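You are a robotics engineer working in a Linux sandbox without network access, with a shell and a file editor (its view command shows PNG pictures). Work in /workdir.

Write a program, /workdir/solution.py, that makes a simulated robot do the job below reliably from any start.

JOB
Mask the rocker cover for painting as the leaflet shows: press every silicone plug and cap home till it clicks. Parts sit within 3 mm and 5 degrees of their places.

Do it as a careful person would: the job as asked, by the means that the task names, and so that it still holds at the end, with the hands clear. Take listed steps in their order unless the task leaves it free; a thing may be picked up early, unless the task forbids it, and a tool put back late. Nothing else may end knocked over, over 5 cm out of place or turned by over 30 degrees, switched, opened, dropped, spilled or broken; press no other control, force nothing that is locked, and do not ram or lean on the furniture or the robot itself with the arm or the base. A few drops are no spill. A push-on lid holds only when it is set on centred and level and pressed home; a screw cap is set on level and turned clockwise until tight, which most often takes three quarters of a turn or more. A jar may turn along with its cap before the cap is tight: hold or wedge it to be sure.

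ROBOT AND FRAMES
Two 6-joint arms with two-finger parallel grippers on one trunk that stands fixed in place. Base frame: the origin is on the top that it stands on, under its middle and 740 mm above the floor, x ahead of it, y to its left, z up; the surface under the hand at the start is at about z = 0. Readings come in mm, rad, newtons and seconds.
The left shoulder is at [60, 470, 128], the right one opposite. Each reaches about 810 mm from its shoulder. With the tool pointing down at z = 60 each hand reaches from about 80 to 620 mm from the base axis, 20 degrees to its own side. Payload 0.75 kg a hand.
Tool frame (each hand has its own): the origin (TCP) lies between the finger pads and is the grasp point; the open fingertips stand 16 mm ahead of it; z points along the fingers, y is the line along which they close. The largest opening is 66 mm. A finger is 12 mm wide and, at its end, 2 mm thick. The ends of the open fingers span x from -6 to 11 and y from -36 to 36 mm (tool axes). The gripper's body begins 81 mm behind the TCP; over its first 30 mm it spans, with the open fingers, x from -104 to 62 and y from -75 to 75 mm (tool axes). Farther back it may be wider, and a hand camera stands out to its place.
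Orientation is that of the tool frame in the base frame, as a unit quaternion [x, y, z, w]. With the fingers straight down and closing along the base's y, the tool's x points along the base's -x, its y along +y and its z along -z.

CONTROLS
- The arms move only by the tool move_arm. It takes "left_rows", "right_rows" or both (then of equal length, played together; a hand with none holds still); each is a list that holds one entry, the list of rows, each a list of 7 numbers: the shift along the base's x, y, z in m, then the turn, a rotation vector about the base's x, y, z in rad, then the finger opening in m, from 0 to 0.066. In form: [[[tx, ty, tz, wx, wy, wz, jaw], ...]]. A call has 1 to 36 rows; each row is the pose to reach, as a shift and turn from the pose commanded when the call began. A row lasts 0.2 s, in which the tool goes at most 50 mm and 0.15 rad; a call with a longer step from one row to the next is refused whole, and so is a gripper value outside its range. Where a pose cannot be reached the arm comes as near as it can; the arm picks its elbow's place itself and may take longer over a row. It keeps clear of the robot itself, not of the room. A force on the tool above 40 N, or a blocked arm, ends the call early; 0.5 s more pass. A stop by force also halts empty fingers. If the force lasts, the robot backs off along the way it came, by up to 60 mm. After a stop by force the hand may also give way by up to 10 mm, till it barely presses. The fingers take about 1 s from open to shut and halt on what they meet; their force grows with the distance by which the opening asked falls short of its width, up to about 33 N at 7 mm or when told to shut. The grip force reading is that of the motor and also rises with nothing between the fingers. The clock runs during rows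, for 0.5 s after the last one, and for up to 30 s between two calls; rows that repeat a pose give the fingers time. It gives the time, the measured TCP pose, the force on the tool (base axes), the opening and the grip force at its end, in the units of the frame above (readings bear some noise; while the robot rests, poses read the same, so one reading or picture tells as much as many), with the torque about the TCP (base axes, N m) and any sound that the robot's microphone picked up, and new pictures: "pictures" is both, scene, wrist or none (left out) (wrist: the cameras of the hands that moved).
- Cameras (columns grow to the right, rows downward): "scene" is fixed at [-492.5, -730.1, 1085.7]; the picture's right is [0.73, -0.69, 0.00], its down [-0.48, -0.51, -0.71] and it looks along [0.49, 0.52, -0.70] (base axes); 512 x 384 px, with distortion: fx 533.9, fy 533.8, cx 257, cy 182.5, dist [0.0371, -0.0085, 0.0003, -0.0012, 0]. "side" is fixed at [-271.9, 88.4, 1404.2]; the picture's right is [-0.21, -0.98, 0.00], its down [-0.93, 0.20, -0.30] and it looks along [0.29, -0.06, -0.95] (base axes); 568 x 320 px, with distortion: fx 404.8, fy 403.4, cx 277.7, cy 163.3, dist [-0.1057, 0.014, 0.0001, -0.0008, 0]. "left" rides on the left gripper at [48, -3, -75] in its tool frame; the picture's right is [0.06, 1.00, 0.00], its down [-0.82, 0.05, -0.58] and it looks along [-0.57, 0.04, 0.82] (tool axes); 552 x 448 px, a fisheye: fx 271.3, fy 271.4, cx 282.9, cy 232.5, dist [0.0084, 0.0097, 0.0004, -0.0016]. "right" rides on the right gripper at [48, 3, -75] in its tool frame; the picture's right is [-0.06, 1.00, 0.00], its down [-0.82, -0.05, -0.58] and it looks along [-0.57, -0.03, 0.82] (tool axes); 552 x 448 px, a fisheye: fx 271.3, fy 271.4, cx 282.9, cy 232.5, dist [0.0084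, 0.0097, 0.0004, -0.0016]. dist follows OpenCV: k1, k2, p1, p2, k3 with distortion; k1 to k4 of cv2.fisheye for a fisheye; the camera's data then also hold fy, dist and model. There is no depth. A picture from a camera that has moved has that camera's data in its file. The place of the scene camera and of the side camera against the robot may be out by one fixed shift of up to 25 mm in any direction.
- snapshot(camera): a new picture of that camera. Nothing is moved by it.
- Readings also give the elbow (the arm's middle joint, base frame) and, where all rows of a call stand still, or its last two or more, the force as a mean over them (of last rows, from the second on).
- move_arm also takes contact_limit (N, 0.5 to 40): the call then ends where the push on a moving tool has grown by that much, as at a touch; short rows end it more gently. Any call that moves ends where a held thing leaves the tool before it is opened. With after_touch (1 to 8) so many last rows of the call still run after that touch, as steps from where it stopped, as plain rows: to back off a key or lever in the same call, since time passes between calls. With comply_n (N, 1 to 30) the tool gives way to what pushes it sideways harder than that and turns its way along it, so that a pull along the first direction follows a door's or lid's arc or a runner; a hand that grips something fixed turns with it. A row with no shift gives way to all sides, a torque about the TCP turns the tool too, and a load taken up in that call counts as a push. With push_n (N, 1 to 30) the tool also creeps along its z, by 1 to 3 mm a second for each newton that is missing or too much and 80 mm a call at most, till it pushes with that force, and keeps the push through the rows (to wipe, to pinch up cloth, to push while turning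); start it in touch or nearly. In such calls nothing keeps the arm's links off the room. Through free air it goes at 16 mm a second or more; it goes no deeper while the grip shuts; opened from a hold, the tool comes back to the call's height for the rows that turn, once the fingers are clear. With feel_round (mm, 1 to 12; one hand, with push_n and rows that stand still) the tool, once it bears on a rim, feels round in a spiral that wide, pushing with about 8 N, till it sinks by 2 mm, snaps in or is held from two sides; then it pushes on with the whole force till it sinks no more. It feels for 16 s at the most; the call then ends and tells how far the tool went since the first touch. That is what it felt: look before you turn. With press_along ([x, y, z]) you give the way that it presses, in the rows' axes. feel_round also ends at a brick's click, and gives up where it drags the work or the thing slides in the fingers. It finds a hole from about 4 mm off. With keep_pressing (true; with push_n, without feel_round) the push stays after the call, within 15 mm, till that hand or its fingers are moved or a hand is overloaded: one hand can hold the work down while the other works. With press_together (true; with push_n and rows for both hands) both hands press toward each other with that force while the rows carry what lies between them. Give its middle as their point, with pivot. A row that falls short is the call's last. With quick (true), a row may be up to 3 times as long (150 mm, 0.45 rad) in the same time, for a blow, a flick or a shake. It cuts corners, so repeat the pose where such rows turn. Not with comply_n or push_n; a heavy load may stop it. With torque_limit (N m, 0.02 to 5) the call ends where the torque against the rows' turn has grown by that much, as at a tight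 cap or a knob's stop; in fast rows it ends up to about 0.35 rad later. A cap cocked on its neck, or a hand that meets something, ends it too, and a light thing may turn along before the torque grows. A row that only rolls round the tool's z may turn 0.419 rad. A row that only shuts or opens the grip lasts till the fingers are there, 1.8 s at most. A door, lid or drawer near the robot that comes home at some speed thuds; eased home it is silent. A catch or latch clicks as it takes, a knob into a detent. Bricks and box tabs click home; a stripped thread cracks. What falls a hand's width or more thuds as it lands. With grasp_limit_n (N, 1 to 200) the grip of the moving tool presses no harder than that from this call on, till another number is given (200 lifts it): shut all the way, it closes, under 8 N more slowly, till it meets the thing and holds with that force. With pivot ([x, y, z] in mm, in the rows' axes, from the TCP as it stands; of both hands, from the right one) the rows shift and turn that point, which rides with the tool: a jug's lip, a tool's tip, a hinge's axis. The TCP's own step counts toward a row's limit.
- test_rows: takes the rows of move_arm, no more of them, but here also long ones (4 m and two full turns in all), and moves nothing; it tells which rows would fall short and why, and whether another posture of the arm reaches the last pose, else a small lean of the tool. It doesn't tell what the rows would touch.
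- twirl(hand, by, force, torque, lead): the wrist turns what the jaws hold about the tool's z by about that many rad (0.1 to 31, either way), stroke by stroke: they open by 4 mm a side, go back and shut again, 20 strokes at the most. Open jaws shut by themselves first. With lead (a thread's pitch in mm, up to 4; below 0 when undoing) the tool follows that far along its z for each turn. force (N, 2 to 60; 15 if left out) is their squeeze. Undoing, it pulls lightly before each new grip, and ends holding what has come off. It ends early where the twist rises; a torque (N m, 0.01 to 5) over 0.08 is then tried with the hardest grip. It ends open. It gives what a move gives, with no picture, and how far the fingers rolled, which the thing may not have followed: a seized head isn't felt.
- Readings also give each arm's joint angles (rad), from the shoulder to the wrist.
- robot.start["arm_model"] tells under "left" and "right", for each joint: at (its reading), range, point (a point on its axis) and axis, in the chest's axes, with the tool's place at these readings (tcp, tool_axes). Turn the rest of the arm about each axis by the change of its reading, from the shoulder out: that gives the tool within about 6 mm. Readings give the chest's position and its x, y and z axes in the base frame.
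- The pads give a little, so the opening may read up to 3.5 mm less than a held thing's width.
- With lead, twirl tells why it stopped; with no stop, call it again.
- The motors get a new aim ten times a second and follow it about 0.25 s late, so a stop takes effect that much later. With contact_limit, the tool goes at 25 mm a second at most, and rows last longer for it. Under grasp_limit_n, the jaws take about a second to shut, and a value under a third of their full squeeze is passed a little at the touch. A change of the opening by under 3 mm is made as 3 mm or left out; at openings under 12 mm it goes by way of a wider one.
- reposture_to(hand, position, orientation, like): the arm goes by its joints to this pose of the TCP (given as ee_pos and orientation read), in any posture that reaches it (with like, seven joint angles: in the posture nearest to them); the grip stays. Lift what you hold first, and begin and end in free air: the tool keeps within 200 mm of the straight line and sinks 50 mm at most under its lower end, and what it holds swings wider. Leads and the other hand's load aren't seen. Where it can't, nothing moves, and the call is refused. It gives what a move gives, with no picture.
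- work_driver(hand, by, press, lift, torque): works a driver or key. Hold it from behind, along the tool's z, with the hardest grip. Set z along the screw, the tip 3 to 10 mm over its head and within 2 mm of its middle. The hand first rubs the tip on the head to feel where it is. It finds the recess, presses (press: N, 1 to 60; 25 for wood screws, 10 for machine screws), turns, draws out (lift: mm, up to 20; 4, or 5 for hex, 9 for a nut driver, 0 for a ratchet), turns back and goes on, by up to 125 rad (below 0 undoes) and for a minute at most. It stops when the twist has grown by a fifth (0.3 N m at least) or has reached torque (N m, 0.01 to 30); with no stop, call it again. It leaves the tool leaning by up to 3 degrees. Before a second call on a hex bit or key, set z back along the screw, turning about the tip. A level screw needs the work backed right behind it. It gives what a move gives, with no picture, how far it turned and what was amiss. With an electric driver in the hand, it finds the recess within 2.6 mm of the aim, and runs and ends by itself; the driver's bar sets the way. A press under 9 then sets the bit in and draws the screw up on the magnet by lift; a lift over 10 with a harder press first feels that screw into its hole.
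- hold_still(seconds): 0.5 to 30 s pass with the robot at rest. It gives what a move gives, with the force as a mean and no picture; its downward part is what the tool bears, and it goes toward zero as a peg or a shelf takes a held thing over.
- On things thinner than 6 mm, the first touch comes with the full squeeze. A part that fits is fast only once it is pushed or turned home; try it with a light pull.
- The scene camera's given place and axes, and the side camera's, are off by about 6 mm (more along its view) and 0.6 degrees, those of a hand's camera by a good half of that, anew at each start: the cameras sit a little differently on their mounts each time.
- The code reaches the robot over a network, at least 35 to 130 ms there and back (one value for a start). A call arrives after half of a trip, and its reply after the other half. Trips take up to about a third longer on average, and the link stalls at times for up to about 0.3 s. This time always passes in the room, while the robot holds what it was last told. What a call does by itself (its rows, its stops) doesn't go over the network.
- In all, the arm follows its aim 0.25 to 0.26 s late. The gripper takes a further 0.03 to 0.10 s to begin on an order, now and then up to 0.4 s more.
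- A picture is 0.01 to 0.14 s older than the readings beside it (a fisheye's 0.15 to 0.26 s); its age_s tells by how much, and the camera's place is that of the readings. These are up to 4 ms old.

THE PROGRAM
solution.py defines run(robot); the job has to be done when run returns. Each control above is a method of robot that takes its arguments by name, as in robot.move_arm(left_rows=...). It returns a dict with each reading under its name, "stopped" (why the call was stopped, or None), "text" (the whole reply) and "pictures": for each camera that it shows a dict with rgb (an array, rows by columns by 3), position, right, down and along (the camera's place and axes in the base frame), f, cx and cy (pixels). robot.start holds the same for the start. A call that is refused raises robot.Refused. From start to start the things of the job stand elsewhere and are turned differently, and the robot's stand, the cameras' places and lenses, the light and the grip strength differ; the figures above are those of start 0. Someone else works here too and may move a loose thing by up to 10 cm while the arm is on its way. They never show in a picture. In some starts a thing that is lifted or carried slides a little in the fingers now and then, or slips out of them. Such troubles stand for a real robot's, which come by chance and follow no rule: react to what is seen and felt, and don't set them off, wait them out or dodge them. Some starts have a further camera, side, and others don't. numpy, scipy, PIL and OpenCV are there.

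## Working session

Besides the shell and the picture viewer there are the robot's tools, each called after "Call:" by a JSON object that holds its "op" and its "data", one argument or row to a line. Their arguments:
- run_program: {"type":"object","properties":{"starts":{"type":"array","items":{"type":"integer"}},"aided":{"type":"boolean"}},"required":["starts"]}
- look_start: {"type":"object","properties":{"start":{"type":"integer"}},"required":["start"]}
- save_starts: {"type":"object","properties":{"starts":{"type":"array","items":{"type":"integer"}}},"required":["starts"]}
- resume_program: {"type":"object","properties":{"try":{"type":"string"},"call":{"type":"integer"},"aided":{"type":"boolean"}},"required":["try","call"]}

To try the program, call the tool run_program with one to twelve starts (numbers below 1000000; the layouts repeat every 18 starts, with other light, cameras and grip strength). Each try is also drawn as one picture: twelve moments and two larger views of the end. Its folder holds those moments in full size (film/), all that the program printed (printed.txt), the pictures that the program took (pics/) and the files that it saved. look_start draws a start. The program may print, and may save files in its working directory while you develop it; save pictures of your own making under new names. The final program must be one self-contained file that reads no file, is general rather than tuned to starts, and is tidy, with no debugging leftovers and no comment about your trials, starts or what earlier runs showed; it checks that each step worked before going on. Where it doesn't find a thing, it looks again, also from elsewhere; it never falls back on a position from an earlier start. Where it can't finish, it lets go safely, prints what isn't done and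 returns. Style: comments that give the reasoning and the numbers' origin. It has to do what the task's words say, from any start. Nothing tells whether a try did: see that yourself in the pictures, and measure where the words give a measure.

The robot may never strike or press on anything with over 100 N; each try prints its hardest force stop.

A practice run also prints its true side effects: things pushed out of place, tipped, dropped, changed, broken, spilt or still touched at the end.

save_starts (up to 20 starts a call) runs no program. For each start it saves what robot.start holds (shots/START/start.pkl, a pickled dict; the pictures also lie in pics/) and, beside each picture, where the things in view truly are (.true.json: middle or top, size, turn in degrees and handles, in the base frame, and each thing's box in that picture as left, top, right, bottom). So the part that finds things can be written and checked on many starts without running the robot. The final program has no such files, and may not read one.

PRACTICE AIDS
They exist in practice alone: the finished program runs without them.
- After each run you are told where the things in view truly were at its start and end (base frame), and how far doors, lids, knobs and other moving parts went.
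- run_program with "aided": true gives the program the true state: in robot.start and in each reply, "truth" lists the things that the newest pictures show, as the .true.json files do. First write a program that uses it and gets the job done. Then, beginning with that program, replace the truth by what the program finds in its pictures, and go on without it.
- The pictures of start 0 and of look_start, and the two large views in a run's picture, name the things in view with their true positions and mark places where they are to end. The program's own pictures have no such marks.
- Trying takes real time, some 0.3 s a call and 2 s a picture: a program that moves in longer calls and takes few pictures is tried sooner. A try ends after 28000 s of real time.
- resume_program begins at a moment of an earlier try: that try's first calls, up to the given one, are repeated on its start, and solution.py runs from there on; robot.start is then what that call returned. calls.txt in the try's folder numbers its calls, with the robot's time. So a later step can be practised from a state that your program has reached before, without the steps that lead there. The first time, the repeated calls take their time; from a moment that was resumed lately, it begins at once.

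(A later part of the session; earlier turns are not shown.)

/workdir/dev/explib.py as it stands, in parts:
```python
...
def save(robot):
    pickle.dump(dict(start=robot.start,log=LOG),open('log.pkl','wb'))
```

```bash
cd /workdir; python dev/mkfinal.py; python dev/unused.py; md5sum solution.py; grep -n "def press" -A36 solution.py
```

```text
2320 lines; longest 125
unused local find_parts {'vote'}
unused local explain {'vote'}
attrs never read set()
globals unused []
undefined set()
c5ff20831f72acf466e30d28f9cf228f  solution.py
801:    def press(self, R, p, point, pushes):
802-        """Goes down to this pose and pushes till a click is heard.  Returns False if the fingers slid on past it.
803-        Each push is a force (N, on top of what friction lets pass) and a shift sideways (x, y).
804-        The joints are springs, so each is led by the torque that a straight push asks of it;
805-        aiming the tool lower instead would skew the push and drag the cover.  Under the push
806-        a part tends to keel over, so each mm of sideways miss is met with 1.5 N more.  A free
807-        hand yields 2 to 3 mm to each newton, so over 2 N at a time would set it swinging."""
808-        path = self.cut_up(np.vstack([self.th, self.line(R, p)]), 2.5)
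809-        aims = path[1:] + self.band(path[1:]) * np.clip((path[-1] - path[0]) / 1.5e-3, -1, 1)
810-        to_world = self.pose()[0] @ self.linkage.pose(self.th)[0].T
811-        give = to_world @ self.linkage.jacobian(path[-1], point)[:3] / 1000 / STIFFNESS
812-        going, aim, aside = self.play(aims), aims[-1], np.zeros(2)
813-        goal = p
814-        for force, *shift in pushes:
815-            miss = self.miss(R, goal, point)
816-            off = np.linalg.norm(miss[:2])
817-            astray = off > 8 or (miss[2] < -5 and force > 10)
818-            if self.clicked or not going or miss[2] > 3 or astray:
819-                break
820-            aside, goal = np.clip(aside + min(1.5 * off, 2.0) * unit(miss[:2]), -8, 8), p + [*shift, 0]
821-            lead = aims[-1] - path[-1] + np.r_[aside, -force] @ give
822-            ramp = np.linspace(aim, self.calibration.angles(R, goal) + lead, 4)[[1, 2, 3, 3]]
823-            going, aim = self.play(ramp, aim), ramp[-1]
824-        borne = going and self.miss(R, p, point)[2] < 3
825-        if going:
826-            self.play(np.linspace(aim, self.th, 5)[1:], aim)
827-        return borne
828-
829-
830-# ---------------------------------------------------------------------------
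831-# Room to move.  The cover and the boards slide at a few newtons, too little for
832-# a force stop, so every motion is checked against a map beforehand.
833-# ---------------------------------------------------------------------------
834-# The hand behind the fingers as boxes in the tool frame, from side pictures and from
835-# the data sheet: camera (two), finger rail, bracket opposite the camera (two), wrist.
836-HAND_BOXES = (((20, -13, -98), (53, 13, -72)), ((20, -13, -98), (63, 13, -82)),
837-              ((-16, -76, -104), (16, 76, -75)),
```

Call:
{"op": "run_program", "data": {
  "starts": [208,209,210,211]
}}

```text
start 208: the program ran to its end; ended at 1677 s after 767 calls; force stops 0; side effects: none; picture: runs/055_start208/film.png
truly, at the start (base frame, mm): yellow filler plug middle [116.0, 308.0, 28.0], turned -90.0 degrees; red well plug middle [116.0, 238.0, 28.0], turned -90.0 degrees; red well plug middle [241.0, 198.0, 28.0], turned 62.0 degrees; red well plug middle [186.0, 210.0, 28.0], turned 120.0 degrees; blue thread plug middle [244.0, 340.0, 18.0], turned 164.0 degrees; blue thread plug middle [136.0, 352.0, 6.0], turned 105.0 degrees; blue thread plug middle [294.0, 241.0, 6.0], turned -163.0 degrees; blue thread plug middle [168.0, 255.0, 18.0], turned -138.0 degrees; orange stub cap middle [218.0, -357.0, 13.0], turned -108.0 degrees; orange stub cap middle [174.0, -261.0, 21.0], turned -172.0 degrees; green stud cap middle [264.0, -304.0, 12.0], turned -19.0 degrees; green stud cap middle [87.0, -232.0, 18.0], turned 26.0 degrees; green stud cap middle [217.0, -285.0, 18.0], turned -139.0 degrees; green stud cap middle [284.0, -238.0, 6.0], turned 70.0 degrees; masking leaflet middle [424.0, -117.0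, 133.0], turned -96.0 degrees; rocker cover middle [170.0, -10.0, 34.0], turned -90.0 degrees
truly, at the end (base frame, mm): yellow filler plug middle [127.0, 111.0, 60.0], turned -22.0 degrees; red well plug middle [171.0, -9.0, 60.0], turned -39.0 degrees; red well plug middle [171.0, -89.0, 60.0], turned 129.0 degrees; red well plug middle [171.0, 71.0, 60.0], turned 155.0 degrees; blue thread plug middle [123.0, -49.0, 59.0], turned 62.0 degrees; blue thread plug middle [123.0, -129.0, 59.0], turned 9.0 degrees; blue thread plug middle [123.0, 31.0, 59.0], turned 132.0 degrees; blue thread plug middle [171.0, -141.0, 59.0], turned 48.0 degrees; orange stub cap middle [219.0, -94.0, 60.0], turned 137.0 degrees; orange stub cap middle [219.0, -139.0, 60.0], turned -81.0 degrees; green stud cap middle [175.0, 125.0, 59.0], turned 156.0 degrees; green stud cap middle [219.0, 36.0, 59.0], turned -53.0 degrees; green stud cap middle [221.0, 113.0, 59.0], turned -41.0 degrees; green stud cap middle [219.0, -44.0, 59.0], turned 98.0 degrees; plug board middle [174.0, 257.0, 10.0], turned -91.0 degrees; cap board middle [169.0, -275.0, 11.0], turned -90.0 degrees

start 209: the program ran to its end; ended at 1644 s after 756 calls; force stops 0; side effects: none; picture: runs/055_start209/film.png
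truly, at the start (base frame, mm): yellow filler plug middle [189.0, 345.0, 28.0], turned 48.0 degrees; red well plug middle [200.0, 198.0, 28.0], turned 5.0 degrees; red well plug middle [296.0, 331.0, 28.0], turned -128.0 degrees; red well plug middle [243.0, 268.0, 28.0], turned 95.0 degrees; blue thread plug middle [368.0, 314.0, 13.0], turned 5.0 degrees; blue thread plug middle [310.0, 173.0, 6.0], turned 109.0 degrees; blue thread plug middle [350.0, 356.0, 18.0], turned 101.0 degrees; blue thread plug middle [254.0, 223.0, 18.0], turned 118.0 degrees; orange stub cap middle [267.0, -396.0, 9.0], turned -81.0 degrees; orange stub cap middle [309.0, -220.0, 21.0], turned -119.0 degrees; green stud cap middle [309.0, -254.0, 18.0], turned 164.0 degrees; green stud cap middle [323.0, -357.0, 6.0], turned 108.0 degrees; green stud cap middle [260.0, -191.0, 6.0], turned -50.0 degrees; green stud cap middle [352.0, -298.0, 18.0], turned -86.0 degrees; rocker cover middle [270.0, -10.0, 34.0], turned -90.0 degrees; masking leaflet middle [544.0, 35.0, 133.0], turned -87.0 degrees
truly, at the end (base frame, mm): yellow filler plug middle [226.0, 112.0, 60.0], turned 101.0 degrees; red well plug middle [270.0, -8.0, 60.0], turned -24.0 degrees; red well plug middle [270.0, 72.0, 60.0], turned 177.0 degrees; red well plug middle [270.0, -88.0, 60.0], turned -3.0 degrees; blue thread plug middle [222.0, -48.0, 59.0], turned 70.0 degrees; blue thread plug middle [222.0, -128.0, 59.0], turned 139.0 degrees; blue thread plug middle [222.0, 32.0, 59.0], turned 56.0 degrees; blue thread plug middle [270.0, -140.0, 59.0], turned 118.0 degrees; orange stub cap middle [318.0, -93.0, 60.0], turned 119.0 degrees; orange stub cap middle [318.0, -138.0, 60.0], turned -30.0 degrees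; green stud cap middle [274.0, 126.0, 59.0], turned -93.0 degrees; green stud cap middle [318.0, -43.0, 59.0], turned 103.0 degrees; green stud cap middle [318.0, 37.0, 59.0], turned 91.0 degrees; green stud cap middle [320.0, 114.0, 59.0], turned -69.0 degrees; plug board middle [273.0, 278.0, 10.0], turned -86.0 degrees; cap board middle [269.0, -275.0, 11.0], turned -90.0 degrees

start 210: the program ran to its end; ended at 2260 s after 993 calls; force stops 0; side effects: none; picture: runs/055_start210/film.png
truly, at the start (base frame, mm): yellow filler plug middle [166.0, 308.0, 28.0], turned -90.0 degrees; red well plug middle [332.0, 234.0, 12.0], turned 110.0 degrees; red well plug middle [208.0, 285.0, 28.0], turned -179.0 degrees; red well plug middle [227.0, 208.0, 28.0], turned -52.0 degrees; blue thread plug middle [299.0, 291.0, 18.0], turned -123.0 degrees; blue thread plug middle [321.0, 254.0, 14.0], turned -19.0 degrees; blue thread plug middle [186.0, 257.0, 18.0], turned 52.0 degrees; blue thread plug middle [276.0, 187.0, 13.0], turned -104.0 degrees; orange stub cap middle [156.0, -283.0, 21.0], turned -145.0 degrees; orange stub cap middle [219.0, -258.0, 21.0], turned -169.0 degrees; green stud cap middle [261.0, -342.0, 6.0], turned -84.0 degrees; green stud cap middle [163.0, -335.0, 18.0], turned 72.0 degrees; green stud cap middle [283.0, -300.0, 18.0], turned 69.0 degrees; green stud cap middle [312.0, -252.0, 6.0], turned -9.0 degrees; masking leaflet middle [469.0, -41.0, 133.0], turned -92.0 degrees; rocker cover middle [220.0, -10.0, 34.0], turned -90.0 degrees
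truly, at the end (base frame, mm): yellow filler plug middle [176.0, 111.0, 60.0], turned -54.0 degrees; red well plug middle [220.0, -9.0, 60.0], turned -49.0 degrees; red well plug middle [220.0, -89.0, 60.0], turned 25.0 degrees; red well plug middle [220.0, 71.0, 60.0], turned -122.0 degrees; blue thread plug middle [220.0, -141.0, 59.0], turned 93.0 degrees; blue thread plug middle [172.0, -49.0, 59.0], turned 78.0 degrees; blue thread plug middle [172.0, 31.0, 59.0], turned -58.0 degrees; blue thread plug middle [172.0, -129.0, 59.0], turned 87.0 degrees; orange stub cap middle [268.0, -94.0, 60.0], turned -18.0 degrees; orange stub cap middle [268.0, -139.0, 60.0], turned -16.0 degrees; green stud cap middle [270.0, 113.0, 59.0], turned -44.0 degrees; green stud cap middle [224.0, 125.0, 59.0], turned 27.0 degrees; green stud cap middle [268.0, 36.0, 59.0], turned -73.0 degrees; green stud cap middle [268.0, -44.0, 59.0], turned -109.0 degrees; plug board middle [207.0, 270.0, 10.0], turned -88.0 degrees; cap board middle [214.0, -272.0, 11.0], turned -87.0 degrees

start 211: the program ran to its end; ended at 1772 s after 833 calls; force stops 0; side effects: none; picture: runs/055_start211/film.png
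truly, at the start (base frame, mm): yellow filler plug middle [266.0, 358.0, 28.0], turned -90.0 degrees; red well plug middle [349.0, 334.0, 28.0], turned -15.0 degrees; red well plug middle [299.0, 228.0, 14.0], turned -120.0 degrees; red well plug middle [412.0, 364.0, 28.0], turned 26.0 degrees; blue thread plug middle [318.0, 422.0, 6.0], turned -54.0 degrees; blue thread plug middle [274.0, 407.0, 6.0], turned 124.0 degrees; blue thread plug middle [223.0, 381.0, 6.0], turned 159.0 degrees; blue thread plug middle [362.0, 231.0, 6.0], turned -61.0 degrees; orange stub cap middle [418.0, -192.0, 9.0], turned -2.0 degrees; orange stub cap middle [259.0, -259.0, 21.0], turned 93.0 degrees; green stud cap middle [441.0, -272.0, 6.0], turned 80.0 degrees; green stud cap middle [376.0, -207.0, 18.0], turned 43.0 degrees; green stud cap middle [335.0, -293.0, 6.0], turned -107.0 degrees; green stud cap middle [272.0, -151.0, 6.0], turned 104.0 degrees; rocker cover middle [320.0, 40.0, 34.0], turned -90.0 degrees; cap board middle [324.0, -224.0, 11.0], turned -86.0 degrees
truly, at the end (base frame, mm): yellow filler plug middle [275.0, 161.0, 60.0], turned -1.0 degrees; red well plug middle [319.0, 121.0, 60.0], turned 83.0 degrees; red well plug middle [319.0, -39.0, 60.0], turned -52.0 degrees; red well plug middle [319.0, 41.0, 60.0], turned 120.0 degrees; blue thread plug middle [319.0, -91.0, 59.0], turned 170.0 degrees; blue thread plug middle [271.0, 81.0, 59.0], turned 7.0 degrees; blue thread plug middle [271.0, 1.0, 59.0], turned 121.0 degrees; blue thread plug middle [271.0, -79.0, 59.0], turned -50.0 degrees; orange stub cap middle [367.0, -44.0, 60.0], turned -170.0 degrees; orange stub cap middle [367.0, -89.0, 60.0], turned -92.0 degrees; green stud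 cap middle [323.0, 175.0, 59.0], turned 67.0 degrees; green stud cap middle [367.0, 6.0, 59.0], turned -93.0 degrees; green stud cap middle [367.0, 86.0, 59.0], turned -61.0 degrees; green stud cap middle [369.0, 163.0, 59.0], turned 145.0 degrees; plug board middle [324.0, 320.0, 10.0], turned -90.0 degrees; cap board middle [323.0, -224.0, 11.0], turned -86.0 degrees
```

Call:
{"op": "run_program", "data": {
  "starts": [212,213,214,215]
}}

```text
start 212: the program ran to its end; ended at 1973 s after 930 calls; force stops 0; side effects: none; picture: runs/056_start212/film.png
truly, at the start (base frame, mm): yellow filler plug middle [206.0, 275.0, 28.0], turned 85.0 degrees; red well plug middle [358.0, 237.0, 28.0], turned 107.0 degrees; red well plug middle [309.0, 299.0, 28.0], turned 86.0 degrees; red well plug middle [289.0, 211.0, 28.0], turned -145.0 degrees; blue thread plug middle [379.0, 355.0, 6.0], turned 53.0 degrees; blue thread plug middle [327.0, 359.0, 6.0], turned 76.0 degrees; blue thread plug middle [259.0, 262.0, 18.0], turned -64.0 degrees; blue thread plug middle [196.0, 361.0, 6.0], turned 103.0 degrees; orange stub cap middle [184.0, -323.0, 21.0], turned -32.0 degrees; orange stub cap middle [245.0, -293.0, 21.0], turned 18.0 degrees; green stud cap middle [329.0, -291.0, 18.0], turned 91.0 degrees; green stud cap middle [335.0, -322.0, 18.0], turned 132.0 degrees; green stud cap middle [205.0, -204.0, 6.0], turned 91.0 degrees; green stud cap middle [189.0, -243.0, 18.0], turned 129.0 degrees; rocker cover middle [270.0, -10.0, 34.0], turned -90.0 degrees; masking leaflet middle [535.0, -28.0, 133.0], turned -89.0 degrees
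truly, at the end (base frame, mm): yellow filler plug middle [226.0, 110.0, 60.0], turned -120.0 degrees; red well plug middle [269.0, -10.0, 60.0], turned 76.0 degrees; red well plug middle [270.0, 70.0, 60.0], turned 32.0 degrees; red well plug middle [269.0, -90.0, 60.0], turned -119.0 degrees; blue thread plug middle [269.0, -142.0, 59.0], turned 110.0 degrees; blue thread plug middle [221.0, -50.0, 59.0], turned -175.0 degrees; blue thread plug middle [221.0, -130.0, 59.0], turned 85.0 degrees; blue thread plug middle [222.0, 30.0, 59.0], turned -178.0 degrees; orange stub cap middle [317.0, -140.0, 60.0], turned 177.0 degrees; orange stub cap middle [317.0, -95.0, 60.0], turned -59.0 degrees; green stud cap middle [317.0, -45.0, 59.0], turned -46.0 degrees; green stud cap middle [320.0, 112.0, 59.0], turned -61.0 degrees; green stud cap middle [274.0, 124.0, 59.0], turned -63.0 degrees; green stud cap middle [318.0, 35.0, 59.0], turned -53.0 degrees; plug board middle [274.0, 270.0, 10.0], turned -90.0 degrees; cap board middle [255.0, -284.0, 11.0], turned -96.0 degrees

start 213: the program ran to its end; ended at 1797 s after 841 calls; force stops 0; side effects: none; picture: runs/056_start213/film.png
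truly, at the start (base frame, mm): yellow filler plug middle [153.0, 341.0, 16.0], turned 80.0 degrees; red well plug middle [292.0, 186.0, 12.0], turned 18.0 degrees; red well plug middle [278.0, 320.0, 28.0], turned -91.0 degrees; red well plug middle [192.0, 272.0, 28.0], turned 0.0 degrees; blue thread plug middle [372.0, 255.0, 6.0], turned 133.0 degrees; blue thread plug middle [374.0, 333.0, 6.0], turned 9.0 degrees; blue thread plug middle [243.0, 195.0, 15.0], turned -82.0 degrees; blue thread plug middle [364.0, 199.0, 6.0], turned -79.0 degrees; orange stub cap middle [287.0, -203.0, 15.0], turned 91.0 degrees; orange stub cap middle [187.0, -258.0, 21.0], turned -172.0 degrees; green stud cap middle [340.0, -282.0, 18.0], turned -82.0 degrees; green stud cap middle [285.0, -356.0, 6.0], turned -43.0 degrees; green stud cap middle [371.0, -222.0, 6.0], turned 3.0 degrees; green stud cap middle [306.0, -244.0, 18.0], turned -125.0 degrees; masking leaflet middle [505.0, -71.0, 133.0], turned -85.0 degrees; rocker cover middle [270.0, -10.0, 34.0], turned -90.0 degrees
truly, at the end (base frame, mm): yellow filler plug middle [227.0, 111.0, 60.0], turned 122.0 degrees; red well plug middle [270.0, -89.0, 60.0], turned 33.0 degrees; red well plug middle [270.0, -9.0, 60.0], turned -49.0 degrees; red well plug middle [270.0, 71.0, 60.0], turned 165.0 degrees; blue thread plug middle [222.0, -129.0, 59.0], turned 85.0 degrees; blue thread plug middle [222.0, 31.0, 59.0], turned -40.0 degrees; blue thread plug middle [270.0, -141.0, 59.0], turned -108.0 degrees; blue thread plug middle [222.0, -49.0, 59.0], turned -28.0 degrees; orange stub cap middle [318.0, -139.0, 60.0], turned -40.0 degrees; orange stub cap middle [318.0, -94.0, 60.0], turned 179.0 degrees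; green stud cap middle [318.0, 36.0, 59.0], turned -37.0 degrees; green stud cap middle [321.0, 113.0, 59.0], turned 41.0 degrees; green stud cap middle [275.0, 125.0, 59.0], turned 178.0 degrees; green stud cap middle [318.0, -44.0, 59.0], turned -62.0 degrees; plug board middle [271.0, 283.0, 10.0], turned -91.0 degrees; cap board middle [269.0, -275.0, 11.0], turned -90.0 degrees

start 214: the program ran to its end; ended at 1743 s after 793 calls; force stops 0; side effects: none; picture: runs/056_start214/film.png
truly, at the start (base frame, mm): yellow filler plug middle [66.0, 293.0, 16.0], turned 126.0 degrees; red well plug middle [116.0, 238.0, 28.0], turned -90.0 degrees; red well plug middle [207.0, 363.0, 12.0], turned 150.0 degrees; red well plug middle [288.0, 239.0, 12.0], turned -126.0 degrees; blue thread plug middle [259.0, 332.0, 18.0], turned -151.0 degrees; blue thread plug middle [151.0, 277.0, 18.0], turned -59.0 degrees; blue thread plug middle [220.0, 229.0, 18.0], turned 78.0 degrees; blue thread plug middle [112.0, 342.0, 18.0], turned 112.0 degrees; orange stub cap middle [148.0, -361.0, 9.0], turned -101.0 degrees; orange stub cap middle [245.0, -301.0, 21.0], turned 153.0 degrees; green stud cap middle [199.0, -250.0, 18.0], turned 103.0 degrees; green stud cap middle [59.0, -283.0, 6.0], turned -109.0 degrees; green stud cap middle [186.0, -318.0, 18.0], turned 109.0 degrees; green stud cap middle [282.0, -228.0, 6.0], turned -127.0 degrees; masking leaflet middle [421.0, 45.0, 133.0], turned -92.0 degrees; plug board middle [174.0, 270.0, 10.0], turned -90.0 degrees
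truly, at the end (base frame, mm): yellow filler plug middle [126.0, 110.0, 60.0], turned -102.0 degrees; red well plug middle [170.0, 70.0, 60.0], turned -32.0 degrees; red well plug middle [170.0, -10.0, 60.0], turned -90.0 degrees; red well plug middle [170.0, -90.0, 60.0], turned 70.0 degrees; blue thread plug middle [122.0, -50.0, 59.0], turned 24.0 degrees; blue thread plug middle [122.0, -130.0, 59.0], turned 63.0 degrees; blue thread plug middle [170.0, -142.0, 59.0], turned 79.0 degrees; blue thread plug middle [122.0, 30.0, 59.0], turned 49.0 degrees; orange stub cap middle [218.0, -140.0, 60.0], turned -167.0 degrees; orange stub cap middle [218.0, -95.0, 60.0], turned -54.0 degrees; green stud cap middle [218.0, 35.0, 59.0], turned -43.0 degrees; green stud cap middle [174.0, 124.0, 59.0], turned 98.0 degrees; green stud cap middle [218.0, -45.0, 59.0], turned -20.0 degrees; green stud cap middle [220.0, 112.0, 59.0], turned 141.0 degrees; plug board middle [174.0, 270.0, 10.0], turned -90.0 degrees; cap board middle [169.0, -275.0, 11.0], turned -90.0 degrees

start 215: the program ran to its end; ended at 1522 s after 692 calls; force stops 0; side effects: none; picture: runs/056_start215/film.png
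truly, at the start (base frame, mm): yellow filler plug middle [216.0, 308.0, 28.0], turned -90.0 degrees; red well plug middle [216.0, 238.0, 28.0], turned -90.0 degrees; red well plug middle [352.0, 301.0, 28.0], turned 166.0 degrees; red well plug middle [279.0, 238.0, 28.0], turned -90.0 degrees; blue thread plug middle [363.0, 358.0, 15.0], turned 84.0 degrees; blue thread plug middle [237.0, 172.0, 6.0], turned -146.0 degrees; blue thread plug middle [204.0, 167.0, 6.0], turned 99.0 degrees; blue thread plug middle [311.0, 389.0, 6.0], turned 96.0 degrees; orange stub cap middle [298.0, -216.0, 21.0], turned -173.0 degrees; orange stub cap middle [421.0, -291.0, 9.0], turned 8.0 degrees; green stud cap middle [281.0, -344.0, 13.0], turned -89.0 degrees; green stud cap middle [346.0, -263.0, 18.0], turned -26.0 degrees; green stud cap middle [216.0, -192.0, 6.0], turned 56.0 degrees; green stud cap middle [194.0, -195.0, 6.0], turned 57.0 degrees; masking leaflet middle [524.0, -44.0, 133.0], turned -93.0 degrees; rocker cover middle [270.0, -10.0, 34.0], turned -90.0 degrees
truly, at the end (base frame, mm): yellow filler plug middle [226.0, 110.0, 60.0], turned 43.0 degrees; red well plug middle [270.0, -10.0, 60.0], turned -127.0 degrees; red well plug middle [269.0, -90.0, 60.0], turned -159.0 degrees; red well plug middle [270.0, 70.0, 60.0], turned 17.0 degrees; blue thread plug middle [222.0, -50.0, 59.0], turned 25.0 degrees; blue thread plug middle [269.0, -142.0, 59.0], turned -86.0 degrees; blue thread plug middle [221.0, -130.0, 59.0], turned -122.0 degrees; blue thread plug middle [222.0, 30.0, 59.0], turned -97.0 degrees; orange stub cap middle [317.0, -140.0, 60.0], turned -136.0 degrees; orange stub cap middle [317.0, -95.0, 60.0], turned -62.0 degrees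; green stud cap middle [318.0, 35.0, 59.0], turned -144.0 degrees; green stud cap middle [318.0, -45.0, 59.0], turned -30.0 degrees; green stud cap middle [320.0, 112.0, 59.0], turned 129.0 degrees; green stud cap middle [274.0, 124.0, 59.0], turned 170.0 degrees; plug board middle [274.0, 270.0, 10.0], turned -90.0 degrees; cap board middle [269.0, -275.0, 11.0], turned -90.0 degrees
```

Call:
{"op": "run_program", "data": {
  "starts": [216,217,218,219]
}}

```text
start 216: the program ran to its end; ended at 1892 s after 889 calls; force stops 0; side effects: none; picture: runs/057_start216/film.png
truly, at the start (base frame, mm): yellow filler plug middle [85.0, 337.0, 28.0], turned 65.0 degrees; red well plug middle [139.0, 182.0, 12.0], turned 165.0 degrees; red well plug middle [165.0, 347.0, 28.0], turned -156.0 degrees; red well plug middle [175.0, 250.0, 28.0], turned -80.0 degrees; blue thread plug middle [217.0, 345.0, 27.0], turned -80.0 degrees; blue thread plug middle [284.0, 231.0, 6.0], turned -59.0 degrees; blue thread plug middle [180.0, 303.0, 18.0], turned -14.0 degrees; blue thread plug middle [276.0, 310.0, 6.0], turned -158.0 degrees; orange stub cap middle [140.0, -262.0, 21.0], turned -1.0 degrees; orange stub cap middle [94.0, -271.0, 21.0], turned -27.0 degrees; green stud cap middle [172.0, -190.0, 9.0], turned 47.0 degrees; green stud cap middle [68.0, -335.0, 6.0], turned -137.0 degrees; green stud cap middle [93.0, -215.0, 18.0], turned -154.0 degrees; green stud cap middle [228.0, -332.0, 18.0], turned -85.0 degrees; cap board middle [165.0, -273.0, 11.0], turned -90.0 degrees; plug board middle [165.0, 281.0, 10.0], turned -80.0 degrees
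truly, at the end (base frame, mm): yellow filler plug middle [127.0, 111.0, 60.0], turned -179.0 degrees; red well plug middle [170.0, -89.0, 60.0], turned 146.0 degrees; red well plug middle [171.0, -9.0, 60.0], turned -96.0 degrees; red well plug middle [171.0, 71.0, 60.0], turned 45.0 degrees; blue thread plug middle [123.0, 31.0, 59.0], turned -90.0 degrees; blue thread plug middle [170.0, -141.0, 59.0], turned -87.0 degrees; blue thread plug middle [122.0, -129.0, 59.0], turned 32.0 degrees; blue thread plug middle [122.0, -49.0, 59.0], turned -74.0 degrees; orange stub cap middle [218.0, -139.0, 60.0], turned -45.0 degrees; orange stub cap middle [218.0, -94.0, 60.0], turned -4.0 degrees; green stud cap middle [221.0, 113.0, 59.0], turned 123.0 degrees; green stud cap middle [175.0, 125.0, 59.0], turned 146.0 degrees; green stud cap middle [219.0, 36.0, 59.0], turned -78.0 degrees; green stud cap middle [218.0, -44.0, 59.0], turned -114.0 degrees; plug board middle [164.0, 282.0, 10.0], turned -80.0 degrees; cap board middle [165.0, -273.0, 11.0], turned -91.0 degrees

start 217: the program ran to its end; ended at 1759 s after 806 calls; force stops 0; side effects: none; picture: runs/057_start217/film.png
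truly, at the start (base frame, mm): yellow filler plug middle [53.0, 330.0, 16.0], turned -87.0 degrees; red well plug middle [95.0, 225.0, 28.0], turned -88.0 degrees; red well plug middle [179.0, 308.0, 28.0], turned -90.0 degrees; red well plug middle [285.0, 325.0, 12.0], turned -53.0 degrees; blue thread plug middle [291.0, 265.0, 6.0], turned 138.0 degrees; blue thread plug middle [171.0, 187.0, 12.0], turned -112.0 degrees; blue thread plug middle [203.0, 268.0, 18.0], turned 124.0 degrees; blue thread plug middle [270.0, 222.0, 14.0], turned 3.0 degrees; orange stub cap middle [123.0, -316.0, 21.0], turned -121.0 degrees; orange stub cap middle [235.0, -192.0, 9.0], turned -101.0 degrees; green stud cap middle [157.0, -305.0, 18.0], turned 99.0 degrees; green stud cap middle [194.0, -332.0, 18.0], turned 164.0 degrees; green stud cap middle [182.0, -198.0, 6.0], turned 93.0 degrees; green stud cap middle [204.0, -265.0, 18.0], turned 180.0 degrees; masking leaflet middle [429.0, 38.0, 133.0], turned -93.0 degrees; rocker cover middle [170.0, -10.0, 34.0], turned -90.0 degrees
truly, at the end (base frame, mm): yellow filler plug middle [126.0, 110.0, 60.0], turned 8.0 degrees; red well plug middle [170.0, -10.0, 60.0], turned -47.0 degrees; red well plug middle [170.0, 70.0, 60.0], turned -62.0 degrees; red well plug middle [170.0, -90.0, 60.0], turned -132.0 degrees; blue thread plug middle [170.0, -142.0, 59.0], turned -33.0 degrees; blue thread plug middle [122.0, -130.0, 59.0], turned 105.0 degrees; blue thread plug middle [122.0, -50.0, 59.0], turned 33.0 degrees; blue thread plug middle [122.0, 30.0, 59.0], turned 33.0 degrees; orange stub cap middle [218.0, -95.0, 60.0], turned 20.0 degrees; orange stub cap middle [218.0, -140.0, 60.0], turned 117.0 degrees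; green stud cap middle [174.0, 124.0, 59.0], turned -39.0 degrees; green stud cap middle [220.0, 112.0, 59.0], turned -74.0 degrees; green stud cap middle [218.0, -45.0, 59.0], turned 151.0 degrees; green stud cap middle [218.0, 35.0, 59.0], turned -65.0 degrees; plug board middle [173.0, 271.0, 10.0], turned -90.0 degrees; cap board middle [159.0, -283.0, 11.0], turned -90.0 degrees

start 218: the program ran to its end; ended at 1849 s after 839 calls; force stops 0; side effects: none; picture: runs/057_start218/film.png
truly, at the start (base frame, mm): yellow filler plug middle [347.0, 370.0, 16.0], turned 104.0 degrees; red well plug middle [166.0, 288.0, 28.0], turned -90.0 degrees; red well plug middle [229.0, 358.0, 28.0], turned -90.0 degrees; red well plug middle [174.0, 225.0, 15.0], turned 121.0 degrees; blue thread plug middle [234.0, 289.0, 27.0], turned 121.0 degrees; blue thread plug middle [240.0, 251.0, 18.0], turned 137.0 degrees; blue thread plug middle [260.0, 406.0, 6.0], turned 67.0 degrees; blue thread plug middle [166.0, 357.0, 18.0], turned -128.0 degrees; orange stub cap middle [225.0, -278.0, 21.0], turned 74.0 degrees; orange stub cap middle [97.0, -268.0, 9.0], turned 7.0 degrees; green stud cap middle [324.0, -265.0, 6.0], turned -32.0 degrees; green stud cap middle [273.0, -274.0, 18.0], turned 87.0 degrees; green stud cap middle [245.0, -237.0, 18.0], turned 65.0 degrees; green stud cap middle [185.0, -282.0, 18.0], turned 121.0 degrees; plug board middle [224.0, 320.0, 10.0], turned -90.0 degrees; masking leaflet middle [466.0, 77.0, 133.0], turned -87.0 degrees
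truly, at the end (base frame, mm): yellow filler plug middle [176.0, 161.0, 60.0], turned 42.0 degrees; red well plug middle [220.0, 121.0, 60.0], turned 43.0 degrees; red well plug middle [220.0, -39.0, 60.0], turned -140.0 degrees; red well plug middle [220.0, 41.0, 60.0], turned 47.0 degrees; blue thread plug middle [172.0, 1.0, 59.0], turned 78.0 degrees; blue thread plug middle [172.0, 81.0, 59.0], turned 50.0 degrees; blue thread plug middle [172.0, -79.0, 59.0], turned 122.0 degrees; blue thread plug middle [220.0, -91.0, 59.0], turned 96.0 degrees; orange stub cap middle [268.0, -89.0, 60.0], turned -90.0 degrees; orange stub cap middle [268.0, -44.0, 60.0], turned 35.0 degrees; green stud cap middle [224.0, 175.0, 59.0], turned 73.0 degrees; green stud cap middle [270.0, 163.0, 59.0], turned -120.0 degrees; green stud cap middle [268.0, 86.0, 59.0], turned -52.0 degrees; green stud cap middle [268.0, 6.0, 59.0], turned -39.0 degrees; plug board middle [223.0, 321.0, 10.0], turned -90.0 degrees; cap board middle [219.0, -225.0, 11.0], turned -90.0 degrees
Trying again: the blue thread plug and its place are not to be seen together.

start 219: the program ran to its end; ended at 1442 s after 683 calls; force stops 0; side effects: none; picture: runs/057_start219/film.png
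truly, at the start (base frame, mm): yellow filler plug middle [231.0, 379.0, 16.0], turned -2.0 degrees; red well plug middle [216.0, 238.0, 28.0], turned -90.0 degrees; red well plug middle [279.0, 308.0, 28.0], turned -90.0 degrees; red well plug middle [279.0, 238.0, 28.0], turned -90.0 degrees; blue thread plug middle [361.0, 316.0, 18.0], turned 81.0 degrees; blue thread plug middle [404.0, 220.0, 6.0], turned 13.0 degrees; blue thread plug middle [380.0, 275.0, 15.0], turned -12.0 degrees; blue thread plug middle [350.0, 172.0, 6.0], turned -61.0 degrees; orange stub cap middle [236.0, -262.0, 21.0], turned 171.0 degrees; orange stub cap middle [301.0, -371.0, 9.0], turned 91.0 degrees; green stud cap middle [337.0, -229.0, 18.0], turned 117.0 degrees; green stud cap middle [235.0, -307.0, 18.0], turned 56.0 degrees; green stud cap middle [176.0, -326.0, 18.0], turned 36.0 degrees; green stud cap middle [274.0, -239.0, 18.0], turned 61.0 degrees; masking leaflet middle [507.0, -24.0, 133.0], turned -98.0 degrees; rocker cover middle [270.0, -10.0, 34.0], turned -90.0 degrees
truly, at the end (base frame, mm): yellow filler plug middle [226.0, 111.0, 60.0], turned 136.0 degrees; red well plug middle [270.0, 71.0, 60.0], turned 110.0 degrees; red well plug middle [269.0, -89.0, 60.0], turned -57.0 degrees; red well plug middle [269.0, -9.0, 60.0], turned -16.0 degrees; blue thread plug middle [222.0, 31.0, 59.0], turned 60.0 degrees; blue thread plug middle [221.0, -129.0, 59.0], turned 56.0 degrees; blue thread plug middle [269.0, -141.0, 59.0], turned 133.0 degrees; blue thread plug middle [221.0, -49.0, 59.0], turned 137.0 degrees; orange stub cap middle [317.0, -94.0, 60.0], turned -61.0 degrees; orange stub cap middle [317.0, -139.0, 60.0], turned 3.0 degrees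; green stud cap middle [317.0, -44.0, 59.0], turned -77.0 degrees; green stud cap middle [274.0, 125.0, 59.0], turned -99.0 degrees; green stud cap middle [320.0, 113.0, 59.0], turned -58.0 degrees; green stud cap middle [318.0, 36.0, 59.0], turned -83.0 degrees; plug board middle [273.0, 271.0, 10.0], turned -90.0 degrees; cap board middle [260.0, -273.0, 11.0], turned -95.0 degrees
```

Call:
{"op": "run_program", "data": {
  "starts": [220,221,222]
}}

```text
start 220: the program ran to its end; ended at 1415 s after 672 calls; force stops 0; side effects: none; picture: runs/058_start220/film.png
truly, at the start (base frame, mm): yellow filler plug middle [161.0, 300.0, 16.0], turned -60.0 degrees; red well plug middle [274.0, 177.0, 15.0], turned 137.0 degrees; red well plug middle [279.0, 308.0, 28.0], turned -90.0 degrees; red well plug middle [359.0, 235.0, 28.0], turned -25.0 degrees; blue thread plug middle [192.0, 382.0, 6.0], turned -102.0 degrees; blue thread plug middle [336.0, 288.0, 27.0], turned -90.0 degrees; blue thread plug middle [244.0, 407.0, 6.0], turned -94.0 degrees; blue thread plug middle [318.0, 335.0, 18.0], turned 76.0 degrees; orange stub cap middle [351.0, -295.0, 21.0], turned 140.0 degrees; orange stub cap middle [224.0, -350.0, 9.0], turned -82.0 degrees; green stud cap middle [274.0, -247.0, 24.0], turned -90.0 degrees; green stud cap middle [258.0, -329.0, 18.0], turned 118.0 degrees; green stud cap middle [338.0, -259.0, 18.0], turned 173.0 degrees; green stud cap middle [193.0, -290.0, 18.0], turned 89.0 degrees; masking leaflet middle [524.0, -71.0, 133.0], turned -77.0 degrees; rocker cover middle [270.0, -10.0, 34.0], turned -90.0 degrees
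truly, at the end (base frame, mm): yellow filler plug middle [226.0, 110.0, 60.0], turned 55.0 degrees; red well plug middle [270.0, 70.0, 60.0], turned 88.0 degrees; red well plug middle [270.0, -90.0, 60.0], turned -64.0 degrees; red well plug middle [270.0, -10.0, 60.0], turned -56.0 degrees; blue thread plug middle [222.0, -50.0, 59.0], turned -2.0 degrees; blue thread plug middle [222.0, 30.0, 59.0], turned -169.0 degrees; blue thread plug middle [221.0, -130.0, 59.0], turned 73.0 degrees; blue thread plug middle [269.0, -142.0, 59.0], turned 127.0 degrees; orange stub cap middle [317.0, -140.0, 60.0], turned -177.0 degrees; orange stub cap middle [318.0, -95.0, 60.0], turned 13.0 degrees; green stud cap middle [274.0, 124.0, 59.0], turned 29.0 degrees; green stud cap middle [320.0, 112.0, 59.0], turned -165.0 degrees; green stud cap middle [318.0, 35.0, 59.0], turned -50.0 degrees; green stud cap middle [318.0, -45.0, 59.0], turned -79.0 degrees; cap board middle [269.0, -275.0, 11.0], turned -90.0 degrees; plug board middle [272.0, 271.0, 10.0], turned -89.0 degrees

start 221: the program ran to its end; ended at 1582 s after 756 calls; force stops 0; side effects: none; picture: runs/058_start221/film.png
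truly, at the start (base frame, mm): yellow filler plug middle [216.0, 308.0, 28.0], turned -90.0 degrees; red well plug middle [193.0, 249.0, 28.0], turned -56.0 degrees; red well plug middle [279.0, 308.0, 28.0], turned -90.0 degrees; red well plug middle [306.0, 376.0, 12.0], turned 0.0 degrees; blue thread plug middle [399.0, 315.0, 6.0], turned 175.0 degrees; blue thread plug middle [259.0, 175.0, 6.0], turned -64.0 degrees; blue thread plug middle [204.0, 363.0, 6.0], turned 60.0 degrees; blue thread plug middle [283.0, 236.0, 27.0], turned -45.0 degrees; orange stub cap middle [185.0, -238.0, 21.0], turned 119.0 degrees; orange stub cap middle [250.0, -321.0, 21.0], turned 85.0 degrees; green stud cap middle [241.0, -231.0, 18.0], turned 67.0 degrees; green stud cap middle [358.0, -303.0, 6.0], turned -93.0 degrees; green stud cap middle [278.0, -259.0, 18.0], turned -98.0 degrees; green stud cap middle [309.0, -275.0, 18.0], turned 92.0 degrees; rocker cover middle [270.0, -10.0, 34.0], turned -90.0 degrees; masking leaflet middle [499.0, -11.0, 133.0], turned -97.0 degrees
truly, at the end (base frame, mm): yellow filler plug middle [226.0, 113.0, 60.0], turned -78.0 degrees; red well plug middle [270.0, 72.0, 60.0], turned -100.0 degrees; red well plug middle [269.0, -8.0, 60.0], turned -40.0 degrees; red well plug middle [269.0, -88.0, 60.0], turned -152.0 degrees; blue thread plug middle [269.0, -140.0, 59.0], turned 47.0 degrees; blue thread plug middle [221.0, -127.0, 59.0], turned -139.0 degrees; blue thread plug middle [221.0, -47.0, 59.0], turned -71.0 degrees; blue thread plug middle [221.0, 33.0, 59.0], turned 80.0 degrees; orange stub cap middle [317.0, -93.0, 60.0], turned -97.0 degrees; orange stub cap middle [317.0, -138.0, 60.0], turned 180.0 degrees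; green stud cap middle [320.0, 114.0, 59.0], turned -50.0 degrees; green stud cap middle [317.0, 37.0, 59.0], turned 129.0 degrees; green stud cap middle [274.0, 126.0, 59.0], turned -16.0 degrees; green stud cap middle [317.0, -43.0, 59.0], turned -176.0 degrees; plug board middle [274.0, 271.0, 10.0], turned -90.0 degrees; cap board middle [262.0, -273.0, 11.0], turned -99.0 degrees

start 222: the program ran to its end; ended at 1728 s after 799 calls; force stops 0; side effects: none; picture: runs/058_start222/film.png
truly, at the start (base frame, mm): yellow filler plug middle [216.0, 358.0, 28.0], turned -90.0 degrees; red well plug middle [216.0, 288.0, 28.0], turned -90.0 degrees; red well plug middle [302.0, 347.0, 28.0], turned -50.0 degrees; red well plug middle [255.0, 229.0, 14.0], turned -59.0 degrees; blue thread plug middle [198.0, 425.0, 6.0], turned -85.0 degrees; blue thread plug middle [271.0, 412.0, 15.0], turned 86.0 degrees; blue thread plug middle [359.0, 345.0, 18.0], turned 88.0 degrees; blue thread plug middle [369.0, 267.0, 15.0], turned -17.0 degrees; orange stub cap middle [298.0, -194.0, 21.0], turned -108.0 degrees; orange stub cap middle [219.0, -221.0, 21.0], turned 172.0 degrees; green stud cap middle [368.0, -258.0, 6.0], turned 10.0 degrees; green stud cap middle [361.0, -287.0, 12.0], turned -24.0 degrees; green stud cap middle [345.0, -182.0, 18.0], turned -92.0 degrees; green stud cap middle [259.0, -169.0, 18.0], turned -160.0 degrees; rocker cover middle [270.0, 40.0, 34.0], turned -90.0 degrees; masking leaflet middle [513.0, 61.0, 133.0], turned -88.0 degrees
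truly, at the end (base frame, mm): yellow filler plug middle [226.0, 158.0, 60.0], turned 65.0 degrees; red well plug middle [270.0, 118.0, 60.0], turned 8.0 degrees; red well plug middle [269.0, 38.0, 60.0], turned -121.0 degrees; red well plug middle [269.0, -42.0, 60.0], turned -119.0 degrees; blue thread plug middle [222.0, 78.0, 59.0], turned -102.0 degrees; blue thread plug middle [268.0, -94.0, 59.0], turned 72.0 degrees; blue thread plug middle [220.0, -82.0, 59.0], turned 88.0 degrees; blue thread plug middle [221.0, -2.0, 59.0], turned -73.0 degrees; orange stub cap middle [316.0, -93.0, 60.0], turned -126.0 degrees; orange stub cap middle [317.0, -48.0, 60.0], turned -60.0 degrees; green stud cap middle [318.0, 82.0, 59.0], turned -92.0 degrees; green stud cap middle [320.0, 159.0, 59.0], turned -109.0 degrees; green stud cap middle [275.0, 172.0, 59.0], turned -69.0 degrees; green stud cap middle [317.0, 2.0, 59.0], turned -85.0 degrees; plug board middle [272.0, 322.0, 10.0], turned -90.0 degrees; cap board middle [269.0, -225.0, 11.0], turned -90.0 degrees
```

Call:
{"op": "run_program", "data": {
  "starts": [223,224,225]
}}

```text
start 223: the program ran to its end; ended at 1602 s after 734 calls; force stops 0; side effects: none; picture: runs/059_start223/film.png
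truly, at the start (base frame, mm): yellow filler plug middle [162.0, 376.0, 16.0], turned -83.0 degrees; red well plug middle [386.0, 259.0, 12.0], turned 84.0 degrees; red well plug middle [279.0, 358.0, 28.0], turned -90.0 degrees; red well plug middle [269.0, 228.0, 14.0], turned 121.0 degrees; blue thread plug middle [336.0, 222.0, 6.0], turned 118.0 degrees; blue thread plug middle [240.0, 401.0, 14.0], turned 70.0 degrees; blue thread plug middle [291.0, 321.0, 18.0], turned 27.0 degrees; blue thread plug middle [181.0, 214.0, 6.0], turned 69.0 degrees; orange stub cap middle [288.0, -144.0, 13.0], turned 94.0 degrees; orange stub cap middle [232.0, -176.0, 21.0], turned -95.0 degrees; green stud cap middle [264.0, -281.0, 18.0], turned 12.0 degrees; green stud cap middle [233.0, -218.0, 18.0], turned -124.0 degrees; green stud cap middle [184.0, -274.0, 18.0], turned 90.0 degrees; green stud cap middle [363.0, -313.0, 6.0], turned 115.0 degrees; masking leaflet middle [530.0, -24.0, 133.0], turned -88.0 degrees; rocker cover middle [270.0, 40.0, 34.0], turned -90.0 degrees
truly, at the end (base frame, mm): yellow filler plug middle [225.0, 158.0, 60.0], turned -20.0 degrees; red well plug middle [269.0, 38.0, 60.0], turned -89.0 degrees; red well plug middle [269.0, -42.0, 60.0], turned -72.0 degrees; red well plug middle [269.0, 118.0, 60.0], turned 54.0 degrees; blue thread plug middle [221.0, -2.0, 59.0], turned -128.0 degrees; blue thread plug middle [221.0, 78.0, 59.0], turned 83.0 degrees; blue thread plug middle [269.0, -94.0, 59.0], turned 73.0 degrees; blue thread plug middle [221.0, -82.0, 59.0], turned 93.0 degrees; orange stub cap middle [317.0, -92.0, 60.0], turned 40.0 degrees; orange stub cap middle [317.0, -47.0, 60.0], turned -40.0 degrees; green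 stud cap middle [273.0, 172.0, 59.0], turned -114.0 degrees; green stud cap middle [317.0, 3.0, 59.0], turned -27.0 degrees; green stud cap middle [319.0, 160.0, 59.0], turned -113.0 degrees; green stud cap middle [317.0, 83.0, 59.0], turned 119.0 degrees; plug board middle [273.0, 320.0, 10.0], turned -90.0 degrees; cap board middle [269.0, -225.0, 11.0], turned -90.0 degrees

start 224: the program ran to its end; ended at 1552 s after 707 calls; force stops 0; side effects: none; picture: runs/059_start224/film.png
truly, at the start (base frame, mm): yellow filler plug middle [157.0, 306.0, 28.0], turned -84.0 degrees; red well plug middle [162.0, 211.0, 28.0], turned 119.0 degrees; red well plug middle [219.0, 313.0, 28.0], turned -84.0 degrees; red well plug middle [226.0, 268.0, 28.0], turned 77.0 degrees; blue thread plug middle [258.0, 204.0, 18.0], turned -55.0 degrees; blue thread plug middle [302.0, 311.0, 18.0], turned -30.0 degrees; blue thread plug middle [273.0, 355.0, 18.0], turned 110.0 degrees; blue thread plug middle [342.0, 294.0, 6.0], turned -155.0 degrees; orange stub cap middle [170.0, -203.0, 14.0], turned 98.0 degrees; orange stub cap middle [214.0, -239.0, 21.0], turned -15.0 degrees; green stud cap middle [221.0, -359.0, 6.0], turned -111.0 degrees; green stud cap middle [137.0, -353.0, 6.0], turned -137.0 degrees; green stud cap middle [260.0, -365.0, 6.0], turned 101.0 degrees; green stud cap middle [268.0, -217.0, 18.0], turned -170.0 degrees; masking leaflet middle [487.0, -88.0, 133.0], turned -79.0 degrees; rocker cover middle [220.0, -10.0, 34.0], turned -90.0 degrees
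truly, at the end (base frame, mm): yellow filler plug middle [176.0, 111.0, 60.0], turned -40.0 degrees; red well plug middle [219.0, -90.0, 60.0], turned -151.0 degrees; red well plug middle [220.0, 70.0, 60.0], turned -56.0 degrees; red well plug middle [220.0, -10.0, 60.0], turned -103.0 degrees; blue thread plug middle [172.0, 31.0, 59.0], turned 10.0 degrees; blue thread plug middle [171.0, -129.0, 59.0], turned 71.0 degrees; blue thread plug middle [172.0, -49.0, 59.0], turned 24.0 degrees; blue thread plug middle [219.0, -142.0, 59.0], turned 96.0 degrees; orange stub cap middle [267.0, -95.0, 60.0], turned -97.0 degrees; orange stub cap middle [267.0, -140.0, 60.0], turned -18.0 degrees; green stud cap middle [270.0, 112.0, 59.0], turned 137.0 degrees; green stud cap middle [268.0, 35.0, 59.0], turned -142.0 degrees; green stud cap middle [268.0, -45.0, 59.0], turned 93.0 degrees; green stud cap middle [224.0, 124.0, 59.0], turned -68.0 degrees; cap board middle [219.0, -277.0, 11.0], turned -90.0 degrees; plug board middle [217.0, 275.0, 10.0], turned -83.0 degrees

start 225: the program ran to its end; ended at 1740 s after 819 calls; force stops 0; side effects: none; picture: runs/059_start225/film.png
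truly, at the start (base frame, mm): yellow filler plug middle [150.0, 340.0, 16.0], turned -83.0 degrees; red well plug middle [209.0, 206.0, 28.0], turned 85.0 degrees; red well plug middle [255.0, 268.0, 28.0], turned 163.0 degrees; red well plug middle [268.0, 208.0, 28.0], turned 151.0 degrees; blue thread plug middle [359.0, 299.0, 18.0], turned -76.0 degrees; blue thread plug middle [350.0, 207.0, 18.0], turned 38.0 degrees; blue thread plug middle [301.0, 259.0, 18.0], turned 24.0 degrees; blue thread plug middle [354.0, 255.0, 18.0], turned 137.0 degrees; orange stub cap middle [210.0, -221.0, 21.0], turned -137.0 degrees; orange stub cap middle [350.0, -323.0, 21.0], turned 150.0 degrees; green stud cap middle [221.0, -282.0, 18.0], turned 134.0 degrees; green stud cap middle [304.0, -279.0, 18.0], turned 153.0 degrees; green stud cap middle [281.0, -348.0, 6.0], turned -86.0 degrees; green stud cap middle [338.0, -189.0, 6.0], turned -91.0 degrees; plug board middle [274.0, 270.0, 10.0], turned -90.0 degrees; rocker cover middle [270.0, -10.0, 34.0], turned -90.0 degrees
truly, at the end (base frame, mm): yellow filler plug middle [226.0, 111.0, 60.0], turned 2.0 degrees; red well plug middle [270.0, -89.0, 60.0], turned -167.0 degrees; red well plug middle [270.0, -9.0, 60.0], turned 93.0 degrees; red well plug middle [270.0, 71.0, 60.0], turned -104.0 degrees; blue thread plug middle [222.0, -129.0, 59.0], turned 88.0 degrees; blue thread plug middle [222.0, 31.0, 59.0], turned 50.0 degrees; blue thread plug middle [222.0, -49.0, 59.0], turned 81.0 degrees; blue thread plug middle [269.0, -141.0, 59.0], turned 87.0 degrees; orange stub cap middle [318.0, -94.0, 60.0], turned -46.0 degrees; orange stub cap middle [317.0, -139.0, 60.0], turned -150.0 degrees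; green stud cap middle [318.0, -44.0, 59.0], turned -92.0 degrees; green stud cap middle [320.0, 113.0, 59.0], turned -114.0 degrees; green stud cap middle [318.0, 36.0, 59.0], turned -78.0 degrees; green stud cap middle [274.0, 125.0, 59.0], turned 75.0 degrees; plug board middle [274.0, 270.0, 10.0], turned -90.0 degrees; cap board middle [269.0, -275.0, 11.0], turned -90.0 degrees
```

```bash
cd /workdir; md5sum solution.py runs/05[5-9]_*/solution.py | cut -c1-32 | sort | uniq -c; cat runs/05[5-9]_*/printed.txt; python - <<'E'
import glob
from PIL import Image, ImageDraw
runs=sorted(glob.glob('/workdir/runs/05[5-9]_*'))
for name,rs in (('a',runs[:9]),('b',runs[9:])):
    out=Image.new('RGB',(3*640,3*480))
    for i,r in enumerate(rs):
        fs=sorted(glob.glob(r+'/film/*')); im=Image.open(fs[-1]).convert('RGB').resize((640,480))
        im.paste(Image.open(fs[0]).convert('RGB').resize((176,132)),(0,348)); ImageDraw.Draw(im).text((5,5),r[-3:],fill='yellow')
        out.paste(im,(640*(i%3),480*(i//3)))
    out.save(f'/workdir/v/{name}.png')
E
```

```text
     19 c5ff20831f72acf466e30d28f9cf228f
Trying again: the blue thread plug and its place are not to be seen together.
```

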